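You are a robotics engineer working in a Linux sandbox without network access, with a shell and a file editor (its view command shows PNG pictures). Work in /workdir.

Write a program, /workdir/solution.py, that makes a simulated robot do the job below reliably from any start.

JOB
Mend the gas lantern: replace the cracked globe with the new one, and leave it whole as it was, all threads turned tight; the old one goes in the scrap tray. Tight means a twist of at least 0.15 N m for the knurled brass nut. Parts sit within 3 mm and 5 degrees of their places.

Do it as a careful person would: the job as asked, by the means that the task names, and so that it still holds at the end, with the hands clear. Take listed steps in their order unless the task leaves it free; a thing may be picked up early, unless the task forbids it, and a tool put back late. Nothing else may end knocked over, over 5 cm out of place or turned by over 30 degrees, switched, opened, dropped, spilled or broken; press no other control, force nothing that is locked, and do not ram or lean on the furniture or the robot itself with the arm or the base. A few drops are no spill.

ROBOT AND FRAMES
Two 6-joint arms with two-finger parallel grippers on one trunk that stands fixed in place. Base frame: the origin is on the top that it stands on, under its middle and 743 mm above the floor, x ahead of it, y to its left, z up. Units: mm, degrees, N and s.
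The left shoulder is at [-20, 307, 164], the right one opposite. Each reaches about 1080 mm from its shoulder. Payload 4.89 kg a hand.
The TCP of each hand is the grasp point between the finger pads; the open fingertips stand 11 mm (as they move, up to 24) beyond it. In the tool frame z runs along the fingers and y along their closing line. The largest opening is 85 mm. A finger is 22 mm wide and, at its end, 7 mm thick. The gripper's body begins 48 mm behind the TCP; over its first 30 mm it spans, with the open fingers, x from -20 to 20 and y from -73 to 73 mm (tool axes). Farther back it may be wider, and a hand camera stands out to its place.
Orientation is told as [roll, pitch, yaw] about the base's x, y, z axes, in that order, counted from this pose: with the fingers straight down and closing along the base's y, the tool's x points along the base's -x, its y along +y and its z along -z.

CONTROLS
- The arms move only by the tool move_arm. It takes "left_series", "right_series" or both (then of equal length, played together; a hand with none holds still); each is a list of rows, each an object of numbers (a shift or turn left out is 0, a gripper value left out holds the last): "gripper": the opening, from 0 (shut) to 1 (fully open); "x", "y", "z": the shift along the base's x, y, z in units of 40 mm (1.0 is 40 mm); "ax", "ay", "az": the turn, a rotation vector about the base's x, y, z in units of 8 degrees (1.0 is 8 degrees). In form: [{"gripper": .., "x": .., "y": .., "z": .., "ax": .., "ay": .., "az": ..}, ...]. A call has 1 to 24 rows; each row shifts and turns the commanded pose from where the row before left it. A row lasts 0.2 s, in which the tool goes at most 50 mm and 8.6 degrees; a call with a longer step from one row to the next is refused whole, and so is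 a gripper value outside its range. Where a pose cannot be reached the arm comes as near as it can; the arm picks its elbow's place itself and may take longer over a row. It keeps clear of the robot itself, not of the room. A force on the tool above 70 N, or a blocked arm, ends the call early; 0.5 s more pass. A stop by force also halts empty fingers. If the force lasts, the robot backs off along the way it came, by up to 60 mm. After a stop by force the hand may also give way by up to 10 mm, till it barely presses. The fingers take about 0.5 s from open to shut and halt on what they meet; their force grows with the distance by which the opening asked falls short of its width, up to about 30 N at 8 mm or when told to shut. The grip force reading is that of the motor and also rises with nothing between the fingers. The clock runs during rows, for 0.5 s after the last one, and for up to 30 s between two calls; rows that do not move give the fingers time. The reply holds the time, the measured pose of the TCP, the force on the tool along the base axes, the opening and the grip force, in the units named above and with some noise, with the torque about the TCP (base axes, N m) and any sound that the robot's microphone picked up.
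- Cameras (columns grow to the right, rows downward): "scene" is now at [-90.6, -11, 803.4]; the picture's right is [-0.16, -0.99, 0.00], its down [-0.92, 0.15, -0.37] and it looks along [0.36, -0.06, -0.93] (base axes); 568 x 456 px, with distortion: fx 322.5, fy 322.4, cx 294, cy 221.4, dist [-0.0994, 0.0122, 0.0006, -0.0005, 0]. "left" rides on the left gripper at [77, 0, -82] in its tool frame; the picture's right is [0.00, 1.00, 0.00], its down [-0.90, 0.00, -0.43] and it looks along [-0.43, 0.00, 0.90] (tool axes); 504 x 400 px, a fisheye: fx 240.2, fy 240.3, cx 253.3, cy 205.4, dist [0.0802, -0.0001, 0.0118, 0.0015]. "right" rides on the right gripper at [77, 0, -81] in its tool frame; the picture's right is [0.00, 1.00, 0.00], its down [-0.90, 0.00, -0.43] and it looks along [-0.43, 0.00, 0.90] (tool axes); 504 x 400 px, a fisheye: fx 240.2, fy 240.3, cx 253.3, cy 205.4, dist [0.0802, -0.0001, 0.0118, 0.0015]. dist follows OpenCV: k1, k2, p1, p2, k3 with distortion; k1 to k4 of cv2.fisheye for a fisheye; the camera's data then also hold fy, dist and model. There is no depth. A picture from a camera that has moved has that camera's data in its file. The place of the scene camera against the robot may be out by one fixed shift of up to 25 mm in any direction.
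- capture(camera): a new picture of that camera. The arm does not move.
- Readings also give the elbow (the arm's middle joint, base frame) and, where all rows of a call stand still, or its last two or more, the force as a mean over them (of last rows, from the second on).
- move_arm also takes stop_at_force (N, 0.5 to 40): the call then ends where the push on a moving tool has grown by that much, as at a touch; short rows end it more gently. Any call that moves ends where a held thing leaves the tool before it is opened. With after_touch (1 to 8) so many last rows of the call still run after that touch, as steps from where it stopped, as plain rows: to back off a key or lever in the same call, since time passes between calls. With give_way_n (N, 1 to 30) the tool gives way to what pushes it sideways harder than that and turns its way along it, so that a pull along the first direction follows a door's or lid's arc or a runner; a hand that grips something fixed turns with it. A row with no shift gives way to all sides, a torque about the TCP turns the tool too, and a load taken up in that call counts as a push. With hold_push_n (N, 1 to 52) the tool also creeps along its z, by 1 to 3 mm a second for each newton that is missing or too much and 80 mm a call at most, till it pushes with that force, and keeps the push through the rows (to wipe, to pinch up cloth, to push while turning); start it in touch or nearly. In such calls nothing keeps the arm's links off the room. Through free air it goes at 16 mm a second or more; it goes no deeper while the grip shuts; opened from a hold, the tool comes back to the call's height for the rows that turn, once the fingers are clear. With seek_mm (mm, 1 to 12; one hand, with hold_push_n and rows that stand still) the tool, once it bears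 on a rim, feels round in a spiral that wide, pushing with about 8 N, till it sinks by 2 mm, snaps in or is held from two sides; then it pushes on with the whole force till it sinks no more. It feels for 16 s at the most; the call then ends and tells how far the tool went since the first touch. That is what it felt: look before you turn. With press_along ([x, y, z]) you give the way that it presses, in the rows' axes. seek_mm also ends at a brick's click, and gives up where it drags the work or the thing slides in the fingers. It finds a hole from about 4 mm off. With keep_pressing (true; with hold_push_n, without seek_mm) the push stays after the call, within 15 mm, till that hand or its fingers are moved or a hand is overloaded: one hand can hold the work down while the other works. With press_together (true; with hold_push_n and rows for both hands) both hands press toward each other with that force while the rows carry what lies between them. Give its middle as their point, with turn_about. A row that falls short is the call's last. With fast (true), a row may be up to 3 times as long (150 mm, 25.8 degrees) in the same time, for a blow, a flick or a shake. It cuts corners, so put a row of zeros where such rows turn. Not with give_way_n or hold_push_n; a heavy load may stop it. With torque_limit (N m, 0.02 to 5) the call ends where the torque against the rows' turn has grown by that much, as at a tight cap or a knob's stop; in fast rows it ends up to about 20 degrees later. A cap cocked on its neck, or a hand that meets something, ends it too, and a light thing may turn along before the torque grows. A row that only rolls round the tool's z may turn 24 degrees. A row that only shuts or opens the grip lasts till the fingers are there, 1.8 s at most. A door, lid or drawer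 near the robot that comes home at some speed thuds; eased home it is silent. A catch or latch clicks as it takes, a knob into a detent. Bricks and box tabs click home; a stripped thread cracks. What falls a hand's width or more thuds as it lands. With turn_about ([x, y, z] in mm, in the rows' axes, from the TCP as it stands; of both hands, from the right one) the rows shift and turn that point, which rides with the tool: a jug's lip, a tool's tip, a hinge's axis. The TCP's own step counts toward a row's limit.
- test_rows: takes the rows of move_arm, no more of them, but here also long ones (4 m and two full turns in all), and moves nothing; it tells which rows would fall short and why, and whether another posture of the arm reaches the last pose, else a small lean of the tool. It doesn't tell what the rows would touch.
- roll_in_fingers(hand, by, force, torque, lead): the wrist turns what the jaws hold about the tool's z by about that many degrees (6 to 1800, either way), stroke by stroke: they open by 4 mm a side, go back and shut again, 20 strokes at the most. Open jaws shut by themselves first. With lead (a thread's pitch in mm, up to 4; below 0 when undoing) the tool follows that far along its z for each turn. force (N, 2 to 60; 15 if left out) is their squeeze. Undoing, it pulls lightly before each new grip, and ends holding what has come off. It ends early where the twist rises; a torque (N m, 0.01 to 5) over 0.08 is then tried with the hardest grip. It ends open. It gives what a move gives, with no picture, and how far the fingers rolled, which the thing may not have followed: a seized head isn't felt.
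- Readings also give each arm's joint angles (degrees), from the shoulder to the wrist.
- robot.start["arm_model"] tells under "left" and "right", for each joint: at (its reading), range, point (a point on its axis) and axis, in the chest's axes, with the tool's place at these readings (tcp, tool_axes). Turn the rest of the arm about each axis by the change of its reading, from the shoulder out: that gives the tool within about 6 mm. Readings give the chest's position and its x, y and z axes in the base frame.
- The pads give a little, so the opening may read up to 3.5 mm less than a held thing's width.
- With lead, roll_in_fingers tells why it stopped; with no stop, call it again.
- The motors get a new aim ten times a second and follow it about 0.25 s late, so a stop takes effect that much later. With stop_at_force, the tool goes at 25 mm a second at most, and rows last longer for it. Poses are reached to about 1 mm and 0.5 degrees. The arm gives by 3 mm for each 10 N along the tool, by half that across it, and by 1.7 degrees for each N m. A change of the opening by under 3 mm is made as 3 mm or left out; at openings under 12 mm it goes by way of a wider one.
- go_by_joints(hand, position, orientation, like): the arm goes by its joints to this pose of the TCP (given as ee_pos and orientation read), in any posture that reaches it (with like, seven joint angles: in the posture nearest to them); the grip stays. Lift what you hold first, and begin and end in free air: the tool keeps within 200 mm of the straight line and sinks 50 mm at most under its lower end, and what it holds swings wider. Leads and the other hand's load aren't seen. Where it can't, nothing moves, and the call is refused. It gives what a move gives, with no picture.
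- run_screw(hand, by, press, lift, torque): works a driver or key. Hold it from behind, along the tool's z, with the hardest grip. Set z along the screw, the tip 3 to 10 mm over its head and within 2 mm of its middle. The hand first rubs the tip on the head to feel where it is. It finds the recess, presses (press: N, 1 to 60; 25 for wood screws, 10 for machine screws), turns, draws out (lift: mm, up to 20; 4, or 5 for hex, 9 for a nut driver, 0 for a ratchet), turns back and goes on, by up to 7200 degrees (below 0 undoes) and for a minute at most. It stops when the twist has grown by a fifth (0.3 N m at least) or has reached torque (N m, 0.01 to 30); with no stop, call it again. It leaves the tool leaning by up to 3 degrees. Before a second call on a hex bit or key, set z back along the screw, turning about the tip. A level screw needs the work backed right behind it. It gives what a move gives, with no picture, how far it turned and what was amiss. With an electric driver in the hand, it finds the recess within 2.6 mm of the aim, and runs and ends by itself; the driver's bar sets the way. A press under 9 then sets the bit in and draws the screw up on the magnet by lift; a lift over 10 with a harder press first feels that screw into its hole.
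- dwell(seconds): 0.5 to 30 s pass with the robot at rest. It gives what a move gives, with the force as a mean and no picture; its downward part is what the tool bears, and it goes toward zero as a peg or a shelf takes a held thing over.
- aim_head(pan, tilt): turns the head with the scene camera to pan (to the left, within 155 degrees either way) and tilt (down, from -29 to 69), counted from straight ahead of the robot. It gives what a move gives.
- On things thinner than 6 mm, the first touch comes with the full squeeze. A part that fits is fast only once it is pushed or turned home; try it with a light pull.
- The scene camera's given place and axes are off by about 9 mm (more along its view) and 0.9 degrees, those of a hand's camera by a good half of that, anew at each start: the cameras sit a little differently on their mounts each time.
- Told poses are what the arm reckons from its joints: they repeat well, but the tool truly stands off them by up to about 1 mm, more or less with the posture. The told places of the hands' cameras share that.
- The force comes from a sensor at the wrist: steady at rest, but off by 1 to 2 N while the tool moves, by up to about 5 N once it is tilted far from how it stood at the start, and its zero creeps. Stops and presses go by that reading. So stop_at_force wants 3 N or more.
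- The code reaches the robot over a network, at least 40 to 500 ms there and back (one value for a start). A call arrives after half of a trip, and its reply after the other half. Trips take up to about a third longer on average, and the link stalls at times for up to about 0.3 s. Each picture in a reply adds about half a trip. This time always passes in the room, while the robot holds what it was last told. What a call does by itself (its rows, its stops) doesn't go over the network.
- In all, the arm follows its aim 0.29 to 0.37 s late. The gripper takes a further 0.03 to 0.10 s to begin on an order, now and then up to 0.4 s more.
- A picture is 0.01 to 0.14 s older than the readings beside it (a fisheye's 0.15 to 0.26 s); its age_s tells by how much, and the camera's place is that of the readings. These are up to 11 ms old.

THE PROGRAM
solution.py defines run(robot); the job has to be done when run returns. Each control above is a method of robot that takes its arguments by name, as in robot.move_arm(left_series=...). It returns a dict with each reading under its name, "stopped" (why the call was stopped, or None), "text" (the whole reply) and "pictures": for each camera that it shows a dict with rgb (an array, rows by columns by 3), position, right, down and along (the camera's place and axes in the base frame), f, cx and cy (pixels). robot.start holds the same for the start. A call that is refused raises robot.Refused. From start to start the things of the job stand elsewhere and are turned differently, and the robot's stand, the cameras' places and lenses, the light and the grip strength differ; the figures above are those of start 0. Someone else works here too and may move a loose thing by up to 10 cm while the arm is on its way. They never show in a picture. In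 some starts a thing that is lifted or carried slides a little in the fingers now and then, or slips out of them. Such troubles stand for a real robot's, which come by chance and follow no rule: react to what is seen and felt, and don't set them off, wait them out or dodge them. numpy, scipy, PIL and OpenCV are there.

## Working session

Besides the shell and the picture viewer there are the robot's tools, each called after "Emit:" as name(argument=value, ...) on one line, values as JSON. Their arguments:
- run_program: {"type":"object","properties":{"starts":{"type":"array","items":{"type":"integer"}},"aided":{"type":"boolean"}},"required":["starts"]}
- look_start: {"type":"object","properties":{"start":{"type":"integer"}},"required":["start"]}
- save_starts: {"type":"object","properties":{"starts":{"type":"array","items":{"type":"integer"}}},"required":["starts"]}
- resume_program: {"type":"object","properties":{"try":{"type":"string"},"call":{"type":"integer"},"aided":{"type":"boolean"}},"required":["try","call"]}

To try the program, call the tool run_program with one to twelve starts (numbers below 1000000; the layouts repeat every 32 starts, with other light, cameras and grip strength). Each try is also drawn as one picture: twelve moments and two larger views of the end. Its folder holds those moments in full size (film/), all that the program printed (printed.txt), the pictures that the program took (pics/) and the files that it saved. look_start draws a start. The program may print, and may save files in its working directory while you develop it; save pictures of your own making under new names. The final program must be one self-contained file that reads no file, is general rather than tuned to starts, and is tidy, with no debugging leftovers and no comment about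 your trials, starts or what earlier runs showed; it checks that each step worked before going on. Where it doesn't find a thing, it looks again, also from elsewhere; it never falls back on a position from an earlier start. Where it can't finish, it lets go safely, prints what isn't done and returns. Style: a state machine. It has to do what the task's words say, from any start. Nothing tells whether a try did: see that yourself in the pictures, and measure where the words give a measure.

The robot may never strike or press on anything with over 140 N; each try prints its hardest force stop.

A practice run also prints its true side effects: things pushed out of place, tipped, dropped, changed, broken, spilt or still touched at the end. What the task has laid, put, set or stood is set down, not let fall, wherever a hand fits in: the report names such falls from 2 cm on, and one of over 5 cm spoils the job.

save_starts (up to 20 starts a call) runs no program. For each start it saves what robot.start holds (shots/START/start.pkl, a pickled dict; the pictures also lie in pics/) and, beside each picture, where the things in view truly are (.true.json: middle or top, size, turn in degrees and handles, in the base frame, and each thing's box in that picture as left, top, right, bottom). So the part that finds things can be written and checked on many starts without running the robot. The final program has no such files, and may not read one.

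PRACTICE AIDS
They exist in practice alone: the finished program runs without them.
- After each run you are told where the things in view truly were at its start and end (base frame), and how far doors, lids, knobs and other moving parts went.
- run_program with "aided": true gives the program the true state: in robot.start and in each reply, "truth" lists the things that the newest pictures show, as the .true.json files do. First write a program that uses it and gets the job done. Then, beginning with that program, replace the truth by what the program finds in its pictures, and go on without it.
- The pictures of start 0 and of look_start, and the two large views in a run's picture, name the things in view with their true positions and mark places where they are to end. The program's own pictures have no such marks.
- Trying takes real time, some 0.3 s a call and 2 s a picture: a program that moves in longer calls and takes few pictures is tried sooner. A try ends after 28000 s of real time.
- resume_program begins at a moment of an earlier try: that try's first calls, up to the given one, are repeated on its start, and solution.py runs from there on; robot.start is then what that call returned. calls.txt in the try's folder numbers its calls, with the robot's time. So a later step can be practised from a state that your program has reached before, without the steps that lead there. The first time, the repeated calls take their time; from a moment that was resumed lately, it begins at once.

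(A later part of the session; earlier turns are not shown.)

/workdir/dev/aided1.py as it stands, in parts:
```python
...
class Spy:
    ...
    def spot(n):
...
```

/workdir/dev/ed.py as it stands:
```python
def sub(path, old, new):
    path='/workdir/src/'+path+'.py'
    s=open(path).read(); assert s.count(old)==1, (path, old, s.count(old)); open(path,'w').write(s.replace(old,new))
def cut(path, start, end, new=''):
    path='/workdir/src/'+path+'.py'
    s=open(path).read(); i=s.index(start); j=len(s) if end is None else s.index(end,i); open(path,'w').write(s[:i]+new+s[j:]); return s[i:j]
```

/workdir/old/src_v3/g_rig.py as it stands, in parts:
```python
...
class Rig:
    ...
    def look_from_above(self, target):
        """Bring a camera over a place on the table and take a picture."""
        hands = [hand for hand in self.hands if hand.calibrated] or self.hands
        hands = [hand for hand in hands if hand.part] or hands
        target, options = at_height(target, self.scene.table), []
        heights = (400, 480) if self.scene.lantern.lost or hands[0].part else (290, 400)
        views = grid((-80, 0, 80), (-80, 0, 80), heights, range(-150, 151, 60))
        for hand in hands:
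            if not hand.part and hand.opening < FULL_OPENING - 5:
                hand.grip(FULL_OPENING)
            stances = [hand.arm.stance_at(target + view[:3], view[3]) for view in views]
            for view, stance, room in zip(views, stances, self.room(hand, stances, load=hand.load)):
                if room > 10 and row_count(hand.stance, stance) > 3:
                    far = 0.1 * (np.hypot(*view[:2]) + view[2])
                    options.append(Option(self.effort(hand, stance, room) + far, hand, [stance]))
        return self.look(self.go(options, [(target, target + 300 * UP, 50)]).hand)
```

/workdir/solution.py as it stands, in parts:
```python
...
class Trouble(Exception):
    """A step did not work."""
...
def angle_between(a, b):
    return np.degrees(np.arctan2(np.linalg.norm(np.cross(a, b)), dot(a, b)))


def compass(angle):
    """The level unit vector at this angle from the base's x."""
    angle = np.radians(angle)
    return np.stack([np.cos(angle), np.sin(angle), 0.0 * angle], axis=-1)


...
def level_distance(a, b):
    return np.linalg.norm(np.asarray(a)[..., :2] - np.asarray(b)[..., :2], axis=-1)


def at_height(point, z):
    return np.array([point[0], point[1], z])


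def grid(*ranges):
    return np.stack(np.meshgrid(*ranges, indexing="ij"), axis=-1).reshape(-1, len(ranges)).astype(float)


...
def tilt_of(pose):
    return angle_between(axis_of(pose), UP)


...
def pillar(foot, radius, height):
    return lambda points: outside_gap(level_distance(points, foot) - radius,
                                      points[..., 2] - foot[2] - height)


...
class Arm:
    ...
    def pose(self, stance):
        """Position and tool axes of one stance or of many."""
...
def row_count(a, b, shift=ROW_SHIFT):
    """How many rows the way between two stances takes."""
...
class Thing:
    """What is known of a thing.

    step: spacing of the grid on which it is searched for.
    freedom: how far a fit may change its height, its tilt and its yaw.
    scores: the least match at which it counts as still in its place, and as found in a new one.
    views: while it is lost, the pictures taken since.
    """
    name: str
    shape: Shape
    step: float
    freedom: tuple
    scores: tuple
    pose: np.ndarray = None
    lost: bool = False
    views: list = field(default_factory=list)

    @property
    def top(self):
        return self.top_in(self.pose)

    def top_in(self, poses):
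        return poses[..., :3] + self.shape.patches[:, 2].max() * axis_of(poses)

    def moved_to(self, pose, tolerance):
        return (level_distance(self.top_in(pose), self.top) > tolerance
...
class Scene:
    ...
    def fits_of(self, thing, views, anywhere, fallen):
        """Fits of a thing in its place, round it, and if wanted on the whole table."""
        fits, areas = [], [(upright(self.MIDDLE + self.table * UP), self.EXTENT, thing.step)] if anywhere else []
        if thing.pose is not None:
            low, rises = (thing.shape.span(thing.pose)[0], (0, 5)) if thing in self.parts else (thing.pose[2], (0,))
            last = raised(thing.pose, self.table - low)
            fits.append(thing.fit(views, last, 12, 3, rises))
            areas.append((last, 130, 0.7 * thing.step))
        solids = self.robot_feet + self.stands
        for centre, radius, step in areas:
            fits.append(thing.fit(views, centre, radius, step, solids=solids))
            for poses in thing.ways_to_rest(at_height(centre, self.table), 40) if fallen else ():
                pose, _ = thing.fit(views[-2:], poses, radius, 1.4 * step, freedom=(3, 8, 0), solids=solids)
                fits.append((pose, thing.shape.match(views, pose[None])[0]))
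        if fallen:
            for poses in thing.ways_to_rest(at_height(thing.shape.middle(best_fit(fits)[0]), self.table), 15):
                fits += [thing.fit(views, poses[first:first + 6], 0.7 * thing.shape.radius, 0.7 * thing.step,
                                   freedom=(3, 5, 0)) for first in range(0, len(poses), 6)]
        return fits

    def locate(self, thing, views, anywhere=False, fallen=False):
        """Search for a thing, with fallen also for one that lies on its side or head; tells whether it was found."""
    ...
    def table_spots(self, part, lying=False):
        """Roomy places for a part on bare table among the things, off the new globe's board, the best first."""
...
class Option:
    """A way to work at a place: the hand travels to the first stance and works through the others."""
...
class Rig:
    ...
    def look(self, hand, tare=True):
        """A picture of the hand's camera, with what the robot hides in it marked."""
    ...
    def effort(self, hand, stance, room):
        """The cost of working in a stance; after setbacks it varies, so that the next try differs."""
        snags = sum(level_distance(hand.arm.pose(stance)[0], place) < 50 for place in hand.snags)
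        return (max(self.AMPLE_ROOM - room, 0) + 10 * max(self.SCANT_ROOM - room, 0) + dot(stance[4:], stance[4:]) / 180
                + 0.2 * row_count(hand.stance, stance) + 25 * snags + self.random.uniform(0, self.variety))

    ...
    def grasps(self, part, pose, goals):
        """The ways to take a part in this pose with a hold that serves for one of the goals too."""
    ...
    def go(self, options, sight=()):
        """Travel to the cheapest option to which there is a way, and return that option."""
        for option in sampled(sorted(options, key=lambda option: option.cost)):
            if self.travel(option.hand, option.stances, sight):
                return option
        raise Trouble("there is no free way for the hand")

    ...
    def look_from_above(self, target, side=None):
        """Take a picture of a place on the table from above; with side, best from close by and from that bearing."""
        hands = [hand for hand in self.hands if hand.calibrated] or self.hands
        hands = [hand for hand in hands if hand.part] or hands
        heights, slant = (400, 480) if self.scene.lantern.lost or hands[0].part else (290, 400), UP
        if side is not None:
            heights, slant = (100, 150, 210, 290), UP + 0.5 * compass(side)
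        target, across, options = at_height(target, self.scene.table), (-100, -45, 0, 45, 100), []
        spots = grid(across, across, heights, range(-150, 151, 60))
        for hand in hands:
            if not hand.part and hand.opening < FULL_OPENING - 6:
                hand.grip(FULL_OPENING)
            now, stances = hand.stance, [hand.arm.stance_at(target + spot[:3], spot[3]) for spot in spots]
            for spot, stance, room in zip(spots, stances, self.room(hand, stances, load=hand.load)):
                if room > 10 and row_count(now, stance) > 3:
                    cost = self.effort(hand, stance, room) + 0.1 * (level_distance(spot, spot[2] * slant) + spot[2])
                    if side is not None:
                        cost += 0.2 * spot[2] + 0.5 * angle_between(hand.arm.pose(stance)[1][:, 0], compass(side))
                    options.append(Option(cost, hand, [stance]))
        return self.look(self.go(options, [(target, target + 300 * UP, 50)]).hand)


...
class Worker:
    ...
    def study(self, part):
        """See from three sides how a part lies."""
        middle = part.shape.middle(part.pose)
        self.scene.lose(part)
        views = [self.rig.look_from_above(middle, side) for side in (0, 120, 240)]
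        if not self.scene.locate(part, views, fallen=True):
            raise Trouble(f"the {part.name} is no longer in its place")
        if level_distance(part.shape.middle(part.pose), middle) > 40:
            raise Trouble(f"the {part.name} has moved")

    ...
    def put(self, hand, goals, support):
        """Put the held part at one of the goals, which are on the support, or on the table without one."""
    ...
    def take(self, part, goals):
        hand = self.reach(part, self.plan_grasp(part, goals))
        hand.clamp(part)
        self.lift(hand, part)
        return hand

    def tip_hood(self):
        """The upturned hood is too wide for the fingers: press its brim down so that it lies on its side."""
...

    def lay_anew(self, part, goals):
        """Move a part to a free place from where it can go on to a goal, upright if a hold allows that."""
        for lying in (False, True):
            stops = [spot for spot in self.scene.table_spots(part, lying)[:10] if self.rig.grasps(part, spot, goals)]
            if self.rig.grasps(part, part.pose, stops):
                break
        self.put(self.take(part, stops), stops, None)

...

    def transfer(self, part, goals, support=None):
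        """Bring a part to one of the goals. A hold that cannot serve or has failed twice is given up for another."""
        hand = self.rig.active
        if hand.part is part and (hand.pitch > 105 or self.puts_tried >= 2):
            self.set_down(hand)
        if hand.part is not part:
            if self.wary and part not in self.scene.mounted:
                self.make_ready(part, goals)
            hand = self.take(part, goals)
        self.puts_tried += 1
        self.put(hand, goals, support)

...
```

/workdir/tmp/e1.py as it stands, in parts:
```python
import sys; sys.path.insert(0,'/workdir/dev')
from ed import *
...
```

View /workdir/tmp/m1.png

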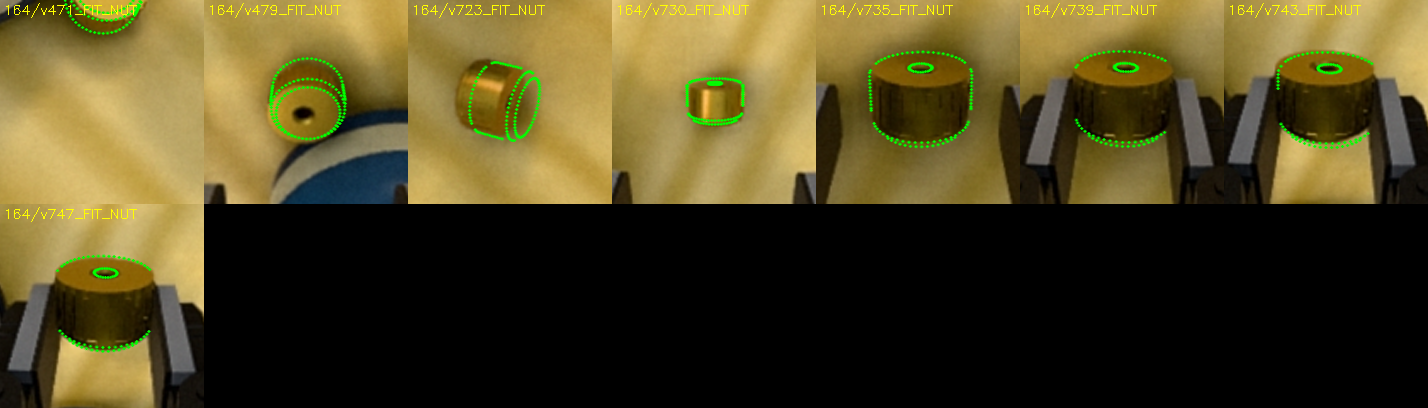

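```bash
cd /workdir && cat > tmp/e.py <<'E'
import sys; sys.path.insert(0,'/workdir/dev')
from ed import *
cut('g_rig','''        heights, slant = (400''','''        for hand in hands:
            if not hand.part and''','''        heights = (400, 480) if self.scene.lantern.lost or hands[0].part else (290, 400)
        target, across, options = at_height(target, self.scene.table), (-100, -45, 0, 45, 100), []
        spots = grid(across, across, heights if side is None else (100, 150, 210, 290), range(-150, 151, 60))
''')
cut('g_rig','''                if room > 10 and row_count(now''','''        return self.look(self.go(options, [(target''','''                if room < 10 or row_count(now, stance) < 3:
                    continue
                cost, best_spot = self.effort(hand, stance, room) + 0.1 * spot[2], np.zeros(3)
                if side is not None:
                    camera_side = hand.arm.pose(stance)[1][:, 0]
                    cost += 0.2 * spot[2] + 0.5 * angle_between(camera_side, compass(side))
                    best_spot = 0.45 * spot[2] * camera_side
                options.append(Option(cost + 0.15 * level_distance(spot, best_spot), hand, [stance]))
''')
cut('h_job','    def lay_anew(','    def transfer(','''    def stops(self, part, goals, lying):
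        """Free places to which a part can be brought as it lies now, and from which it can go on to a goal."""
        spots = [spot for spot in self.scene.table_spots(part, lying)[:10] if self.rig.grasps(part, spot, goals[:1])]
        return spots if self.rig.grasps(part, part.pose, spots) else []

    def make_ready(self, part, goals):
        """See how a loose part lies; stand it up, or at least lay it so that one hold brings it to a goal."""
        for _ in range(4):
            self.study(part)
            tilt, ready = tilt_of(part.pose), self.rig.grasps(part, part.pose, goals)
            stops = self.stops(part, goals, lying=False) if tilt > 45 or not ready else []
            if ready and not stops:
                return
            if part is self.scene.hood and tilt > 150:
                self.tip_hood()
            else:
                stops = stops or self.stops(part, goals, lying=True)
                self.put(self.take(part, stops), stops, None)
        raise Trouble(f"the {part.name} does not stay as it is laid")

''')
sub('h_job','''        if not self.scene.locate(part, views, fallen=True):
''','''        if not self.scene.locate(part, views, fallen=True):
            part.ruled_out = part.ruled_out[-3:] + [pillar(middle, 1.5 * part.shape.radius, part.shape.height)]
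''')
sub('f_scene','''    views: while it is lost, the pictures taken since.
''','''    views: while it is lost, the pictures taken since.
    ruled_out: solids round the last places where a close look did not find it.
''')
sub('f_scene','''    views: list = field(default_factory=list)
''','''    views: list = field(default_factory=list)
    ruled_out: list = field(default_factory=list)
''')
sub('f_scene','self.robot_feet + self.stands','self.robot_feet + self.stands + thing.ruled_out')
E
python tmp/e.py; ./build; awk 'length>120{print FILENAME": "FNR": "length}' solution.py; python -m pyflakes solution.py 2>&1 | head; python - <<'E'
import ast,re
s=open('/workdir/solution.py').read(); t=ast.parse(s)
names={n.name for n in ast.walk(t) if isinstance(n,(ast.FunctionDef,ast.ClassDef))}|{n.id for n in ast.walk(t) if isinstance(n,ast.Name)}|{n.attr for n in ast.walk(t) if isinstance(n,ast.Attribute) and isinstance(n.ctx,ast.Store)}
print([n for n in names if len(re.findall(r'\b'+n+r'\b',s))<2])
E
```

```text
1996 solution.py
python3.13: No module named pyflakes
['str', 'recover', 'getattr', 'Exception', 'fit_globe', 'give_up', 'hood_aside', 'look_round', 'withdraw', 'map', 'find_things', 'filter', 'fit_nut', 'nut_aside', 'fit_hood', 'inspect']
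```

Emit:
run_program(starts=[200,201,202,203,204,205,206,207,208,209,210,211])

```text
start 200: the program ran to its end; ended at 627 s after 360 calls; force stops 0; side effects: none; picture: runs/026_start200/film.png
truly, at the start (base frame, mm): gas lantern tank middle [111.0, -108.0, 101.0], turned 4.0 degrees; new globe middle [162.0, -306.0, 35.0], turned 142.0 degrees; lantern hood middle [111.0, -108.0, 175.0], turned 4.0 degrees; knurled brass nut middle [111.0, -108.0, 205.0], turned 4.0 degrees; cracked globe middle [111.0, -108.0, 127.0], turned 4.0 degrees; lantern scrap top [169.0, 124.0, -2.0], turned 79.0 degrees
truly, at the end (base frame, mm): gas lantern tank middle [111.0, -108.0, 101.0], turned 3.0 degrees; new globe middle [111.0, -109.0, 127.0], turned 109.0 degrees; lantern hood middle [111.0, -108.0, 175.0], turned 5.0 degrees; knurled brass nut middle [111.0, -108.0, 205.0], turned -24.0 degrees; cracked globe middle [170.0, 124.0, 33.0], turned -41.0 degrees; lantern scrap top [170.0, 124.0, -2.0], turned 79.0 degrees; scrap tray middle [170.0, 124.0, 8.0], turned 79.0 degrees
The nut took 0.26 N m and is 0.0 mm from its first height.
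The lantern is mended and the cracked globe is in the scrap tray.

start 201: the program ran to its end; ended at 708 s after 343 calls; force stops 0; side effects: none; picture: runs/026_start201/film.png
truly, at the start (base frame, mm): gas lantern tank middle [236.0, -138.0, 99.0], turned 97.0 degrees; new globe middle [157.0, -331.0, 33.0], turned -7.0 degrees; lantern hood middle [236.0, -138.0, 173.0], turned 97.0 degrees; knurled brass nut middle [236.0, -138.0, 203.0], turned 97.0 degrees; cracked globe middle [236.0, -138.0, 125.0], turned 97.0 degrees; lantern scrap top [228.0, 136.0, -4.0], turned 64.0 degrees
truly, at the end (base frame, mm): gas lantern tank middle [235.0, -140.0, 99.0], turned 102.0 degrees; new globe middle [235.0, -140.0, 125.0], turned -35.0 degrees; lantern hood middle [235.0, -140.0, 173.0], turned 101.0 degrees; knurled brass nut middle [235.0, -140.0, 203.0], turned 111.0 degrees; cracked globe middle [230.0, 136.0, 31.0], turned 172.0 degrees; lantern scrap top [228.0, 136.0, -4.0], turned 64.0 degrees; scrap tray middle [228.0, 136.0, 6.0], turned 64.0 degrees
The nut took 0.23 N m and is 0.2 mm from its first height.
The lantern is mended and the cracked globe is in the scrap tray.

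start 202: the program ran to its end; ended at 685 s after 352 calls; force stops 0; side effects: none; picture: runs/026_start202/film.png
truly, at the start (base frame, mm): gas lantern tank middle [240.0, -92.0, 104.0], turned 85.0 degrees; new globe middle [179.0, -250.0, 38.0], turned 135.0 degrees; lantern hood middle [240.0, -92.0, 178.0], turned 85.0 degrees; knurled brass nut middle [240.0, -92.0, 208.0], turned 85.0 degrees; cracked globe middle [240.0, -92.0, 130.0], turned 85.0 degrees; lantern scrap top [162.0, 257.0, 1.0], turned 88.0 degrees
truly, at the end (base frame, mm): gas lantern tank middle [242.0, -93.0, 104.0], turned 82.0 degrees; new globe middle [242.0, -94.0, 130.0], turned 160.0 degrees; lantern hood middle [241.0, -93.0, 178.0], turned 81.0 degrees; knurled brass nut middle [242.0, -93.0, 208.0], turned 32.0 degrees; cracked globe middle [183.0, 259.0, 36.0], turned -96.0 degrees; lantern scrap top [162.0, 257.0, 1.0], turned 88.0 degrees; scrap tray middle [162.0, 257.0, 11.0], turned 88.0 degrees
The nut took 0.27 N m and is 0.1 mm from its first height.
The lantern is mended and the cracked globe is in the scrap tray.

start 203: the program ran to its end; ended at 733 s after 440 calls; force stops 0; side effects: none; picture: runs/026_start203/film.png
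truly, at the start (base frame, mm): gas lantern tank middle [144.0, 27.0, 105.0], turned -126.0 degrees; new globe middle [37.0, 217.0, 36.0], turned -173.0 degrees; lantern hood middle [144.0, 27.0, 179.0], turned -126.0 degrees; knurled brass nut middle [144.0, 27.0, 209.0], turned -126.0 degrees; cracked globe middle [144.0, 27.0, 131.0], turned -126.0 degrees; lantern scrap top [-2.0, -256.0, 2.0], turned -62.0 degrees; lantern leaflet middle [453.0, -9.0, 131.0], turned -82.0 degrees
truly, at the end (base frame, mm): gas lantern tank middle [143.0, 27.0, 105.0], turned -125.0 degrees; new globe middle [143.0, 26.0, 131.0], turned 126.0 degrees; lantern hood middle [143.0, 27.0, 179.0], turned -118.0 degrees; knurled brass nut middle [143.0, 27.0, 209.0], turned -75.0 degrees; cracked globe middle [-2.0, -256.0, 37.0], turned -120.0 degrees; lantern scrap top [-2.0, -256.0, 2.0], turned -62.0 degrees; scrap tray middle [-2.0, -256.0, 12.0], turned -62.0 degrees; lantern leaflet middle [453.0, -9.0, 131.0], turned -82.0 degrees
Setback in trying to put the hood back: the hood has slipped out of the fingers.
The nut took 0.24 N m and is 0.1 mm from its first height.
The lantern is mended and the cracked globe is in the scrap tray.

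start 204: the program ran to its end; ended at 612 s after 356 calls; force stops 0; side effects: none; picture: runs/026_start204/film.png
truly, at the start (base frame, mm): gas lantern tank middle [162.0, 39.0, 100.0], turned 89.0 degrees; new globe middle [247.0, -243.0, 33.0], turned 47.0 degrees; lantern hood middle [162.0, 39.0, 174.0], turned 89.0 degrees; knurled brass nut middle [162.0, 39.0, 204.0], turned 89.0 degrees; cracked globe middle [162.0, 39.0, 126.0], turned 89.0 degrees; lantern scrap top [183.0, 217.0, -3.0], turned 58.0 degrees
truly, at the end (base frame, mm): gas lantern tank middle [162.0, 41.0, 100.0], turned 89.0 degrees; new globe middle [162.0, 40.0, 126.0], turned 14.0 degrees; lantern hood middle [161.0, 41.0, 174.0], turned 89.0 degrees; knurled brass nut middle [162.0, 41.0, 204.0], turned 138.0 degrees; cracked globe middle [185.0, 216.0, 32.0], turned 109.0 degrees; lantern scrap top [183.0, 217.0, -3.0], turned 58.0 degrees; lantern leaflet middle [-180.0, -140.0, 125.0], turned 91.0 degrees; scrap tray middle [183.0, 217.0, 7.0], turned 58.0 degrees
The nut took 0.23 N m and is 0.0 mm from its first height.
The lantern is mended and the cracked globe is in the scrap tray.

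start 205: the program ran to its end; ended at 716 s after 420 calls; force stops 0; side effects: none; picture: runs/026_start205/film.png
truly, at the start (base frame, mm): gas lantern tank middle [193.0, -82.0, 103.0], turned 70.0 degrees; new globe middle [157.0, -292.0, 35.0], turned -145.0 degrees; lantern hood middle [193.0, -82.0, 177.0], turned 70.0 degrees; knurled brass nut middle [193.0, -82.0, 207.0], turned 70.0 degrees; cracked globe middle [193.0, -82.0, 129.0], turned 70.0 degrees; lantern scrap top [270.0, 262.0, 0.0], turned 95.0 degrees
truly, at the end (base frame, mm): gas lantern tank middle [192.0, -81.0, 103.0], turned 68.0 degrees; new globe middle [192.0, -81.0, 129.0], turned -149.0 degrees; lantern hood middle [192.0, -81.0, 177.0], turned 75.0 degrees; knurled brass nut middle [192.0, -81.0, 207.0], turned 120.0 degrees; cracked globe middle [267.0, 260.0, 35.0], turned 114.0 degrees; lantern scrap top [270.0, 262.0, 0.0], turned 95.0 degrees; scrap tray middle [270.0, 262.0, 10.0], turned 95.0 degrees
Setback in trying to put the hood back: the right hand did not end its move (stopped in row 3 (right hand): the held thing left the tool; the commanded pose is now the measured one).
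Setback in trying to put the hood back: the hood has moved.
The nut took 0.30 N m and is 0.0 mm from its first height.
The lantern is mended and the cracked globe is in the scrap tray.

start 206: the program ran to its end; ended at 747 s after 390 calls; force stops 0; side effects: none; picture: runs/026_start206/film.png
truly, at the start (base frame, mm): gas lantern tank middle [170.0, 39.0, 106.0], turned 151.0 degrees; new globe middle [226.0, -322.0, 40.0], turned -5.0 degrees; lantern hood middle [170.0, 39.0, 180.0], turned 151.0 degrees; knurled brass nut middle [170.0, 39.0, 210.0], turned 151.0 degrees; cracked globe middle [170.0, 39.0, 132.0], turned 151.0 degrees; lantern scrap top [171.0, 262.0, 3.0], turned 118.0 degrees
truly, at the end (base frame, mm): gas lantern tank middle [170.0, 37.0, 106.0], turned 151.0 degrees; new globe middle [171.0, 37.0, 132.0], turned 69.0 degrees; lantern hood middle [171.0, 37.0, 180.0], turned 149.0 degrees; knurled brass nut middle [170.0, 37.0, 210.0], turned 33.0 degrees; cracked globe middle [175.0, 261.0, 38.0], turned -118.0 degrees; lantern scrap top [171.0, 262.0, 3.0], turned 118.0 degrees; scrap tray middle [171.0, 262.0, 13.0], turned 118.0 degrees
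The nut took 0.26 N m and is 0.3 mm from its first height.
The lantern is mended and the cracked globe is in the scrap tray.

start 207: the program ran to its end; ended at 586 s after 352 calls; force stops 0; side effects: none; picture: runs/026_start207/film.png
truly, at the start (base frame, mm): gas lantern tank middle [220.0, -19.0, 97.0], turned 69.0 degrees; new globe middle [205.0, -304.0, 31.0], turned 57.0 degrees; lantern hood middle [220.0, -19.0, 171.0], turned 69.0 degrees; knurled brass nut middle [220.0, -19.0, 201.0], turned 69.0 degrees; cracked globe middle [220.0, -19.0, 123.0], turned 69.0 degrees; lantern scrap top [219.0, 208.0, -6.0], turned 110.0 degrees
truly, at the end (base frame, mm): gas lantern tank middle [221.0, -19.0, 97.0], turned 69.0 degrees; new globe middle [221.0, -20.0, 123.0], turned 25.0 degrees; lantern hood middle [221.0, -20.0, 171.0], turned 69.0 degrees; knurled brass nut middle [221.0, -19.0, 201.0], turned 96.0 degrees; cracked globe middle [220.0, 204.0, 29.0], turned 99.0 degrees; lantern scrap top [219.0, 208.0, -6.0], turned 110.0 degrees; scrap tray middle [219.0, 208.0, 4.0], turned 110.0 degrees
The nut took 0.23 N m and is 0.0 mm from its first height.
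The lantern is mended and the cracked globe is in the scrap tray.

start 208: the program ran to its end; ended at 656 s after 388 calls; force stops 0; side effects: none; picture: runs/026_start208/film.png
truly, at the start (base frame, mm): gas lantern tank middle [157.0, -25.0, 101.0], turned 41.0 degrees; new globe middle [166.0, -235.0, 35.0], turned -1.0 degrees; lantern hood middle [157.0, -25.0, 175.0], turned 41.0 degrees; knurled brass nut middle [157.0, -25.0, 205.0], turned 41.0 degrees; cracked globe middle [157.0, -25.0, 127.0], turned 41.0 degrees; lantern scrap top [203.0, 270.0, -2.0], turned 103.0 degrees
truly, at the end (base frame, mm): gas lantern tank middle [158.0, -24.0, 101.0], turned 43.0 degrees; new globe middle [157.0, -24.0, 127.0], turned -30.0 degrees; lantern hood middle [157.0, -24.0, 174.0], turned 40.0 degrees; knurled brass nut middle [158.0, -24.0, 204.0], turned -34.0 degrees; cracked globe middle [205.0, 270.0, 33.0], turned -20.0 degrees; lantern scrap top [203.0, 270.0, -2.0], turned 103.0 degrees; scrap tray middle [203.0, 270.0, 8.0], turned 103.0 degrees
The nut took 0.26 N m and is 0.1 mm from its first height.
The lantern is mended and the cracked globe is in the scrap tray.

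start 209: the program ran to its end; ended at 822 s after 500 calls; force stops 0; side effects: none; picture: runs/026_start209/film.png
truly, at the start (base frame, mm): gas lantern tank middle [155.0, -52.0, 101.0], turned 25.0 degrees; new globe middle [243.0, -275.0, 35.0], turned 44.0 degrees; lantern hood middle [155.0, -52.0, 175.0], turned 25.0 degrees; knurled brass nut middle [155.0, -52.0, 205.0], turned 25.0 degrees; cracked globe middle [155.0, -52.0, 127.0], turned 25.0 degrees; lantern scrap top [204.0, 289.0, -2.0], turned 61.0 degrees
truly, at the end (base frame, mm): gas lantern tank middle [157.0, -53.0, 101.0], turned 31.0 degrees; new globe middle [157.0, -53.0, 127.0], turned 15.0 degrees; lantern hood middle [157.0, -52.0, 175.0], turned 33.0 degrees; knurled brass nut middle [157.0, -53.0, 205.0], turned 25.0 degrees; cracked globe middle [202.0, 291.0, 33.0], turned 115.0 degrees; lantern scrap top [204.0, 289.0, -2.0], turned 61.0 degrees; scrap tray middle [204.0, 289.0, 8.0], turned 61.0 degrees
Setback in trying to put the nut back: the nut does not go down into its place.
Setback in trying to put the nut back: the nut does not go down into its place.
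Setback in trying to put the nut back: the right hand did not end its move (stopped in row 11 (right hand): the held thing left the tool; the commanded pose is now the measured one).
Setback in trying to put the nut back: the left hand did not end its move (stopped in row 10 (left hand): the held thing left the tool; the commanded pose is now the measured one).
The nut took 0.24 N m and is 0.6 mm from its first height.
The lantern is mended and the cracked globe is in the scrap tray.

start 210: the program ran to its end; ended at 731 s after 360 calls; force stops 0; side effects: none; picture: runs/026_start210/film.png
truly, at the start (base frame, mm): gas lantern tank middle [155.0, -87.0, 102.0], turned 144.0 degrees; new globe middle [294.0, -332.0, 36.0], turned -163.0 degrees; lantern hood middle [155.0, -87.0, 176.0], turned 144.0 degrees; knurled brass nut middle [155.0, -87.0, 206.0], turned 144.0 degrees; cracked globe middle [155.0, -87.0, 128.0], turned 144.0 degrees; lantern scrap top [174.0, 199.0, -1.0], turned 95.0 degrees
truly, at the end (base frame, mm): gas lantern tank middle [155.0, -84.0, 102.0], turned 144.0 degrees; new globe middle [156.0, -84.0, 128.0], turned -104.0 degrees; lantern hood middle [156.0, -84.0, 176.0], turned 141.0 degrees; knurled brass nut middle [155.0, -84.0, 206.0], turned 73.0 degrees; cracked globe middle [176.0, 197.0, 34.0], turned 129.0 degrees; lantern scrap top [174.0, 199.0, -1.0], turned 95.0 degrees; scrap tray middle [174.0, 199.0, 9.0], turned 95.0 degrees
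The nut took 0.23 N m and is 0.0 mm from its first height.
The lantern is mended and the cracked globe is in the scrap tray.

start 211: the program ran to its end; ended at 770 s after 408 calls; force stops 0; side effects: none; picture: runs/026_start211/film.png
truly, at the start (base frame, mm): gas lantern tank middle [179.0, 11.0, 104.0], turned 117.0 degrees; new globe middle [286.0, -293.0, 37.0], turned -13.0 degrees; lantern hood middle [179.0, 11.0, 177.0], turned 117.0 degrees; knurled brass nut middle [179.0, 11.0, 207.0], turned 117.0 degrees; cracked globe middle [179.0, 11.0, 129.0], turned 117.0 degrees; lantern scrap top [169.0, 219.0, 0.0], turned 73.0 degrees
truly, at the end (base frame, mm): gas lantern tank middle [176.0, 12.0, 104.0], turned 122.0 degrees; new globe middle [176.0, 12.0, 129.0], turned 31.0 degrees; lantern hood middle [176.0, 11.0, 177.0], turned 120.0 degrees; knurled brass nut middle [176.0, 12.0, 207.0], turned 176.0 degrees; cracked globe middle [169.0, 219.0, 35.0], turned 146.0 degrees; lantern scrap top [169.0, 219.0, 0.0], turned 73.0 degrees; scrap tray middle [169.0, 219.0, 10.0], turned 73.0 degrees
Setback in trying to put the nut back: the right hand did not end its move (stopped in row 3 (right hand): the held thing left the tool; the commanded pose is now the measured one).
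Setback in trying to put the nut back: the nut does not go down into its place.
The nut took 0.25 N m and is 0.2 mm from its first height.
The lantern is mended and the cracked globe is in the scrap tray.
```

```bash
cd /workdir && ls runs | tail -15 && wc -l solution.py && cat runs/026_start209/printed.txt && echo ---- && cat runs/026_start211/printed.txt && ls runs/026_start209
```

```text
025_start178
025_start182
025_start185
026_start200
026_start201
026_start202
026_start203
026_start204
026_start205
026_start206
026_start207
026_start208
026_start209
026_start210
026_start211
1996 solution.py
Setback in trying to put the nut back: the nut does not go down into its place.
Setback in trying to put the nut back: the nut does not go down into its place.
Setback in trying to put the nut back: the right hand did not end its move (stopped in row 11 (right hand): the held thing left the tool; the commanded pose is now the measured one).
Setback in trying to put the nut back: the left hand did not end its move (stopped in row 10 (left hand): the held thing left the tool; the commanded pose is now the measured one).
The nut took 0.24 N m and is 0.6 mm from its first height.
The lantern is mended and the cracked globe is in the scrap tray.
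----
Setback in trying to put the nut back: the right hand did not end its move (stopped in row 3 (right hand): the held thing left the tool; the commanded pose is now the measured one).
Setback in trying to put the nut back: the nut does not go down into its place.
The nut took 0.25 N m and is 0.2 mm from its first height.
The lantern is mended and the cracked globe is in the scrap tray.
calls.txt
film
film.png
pics
printed.txt
solution.py
```

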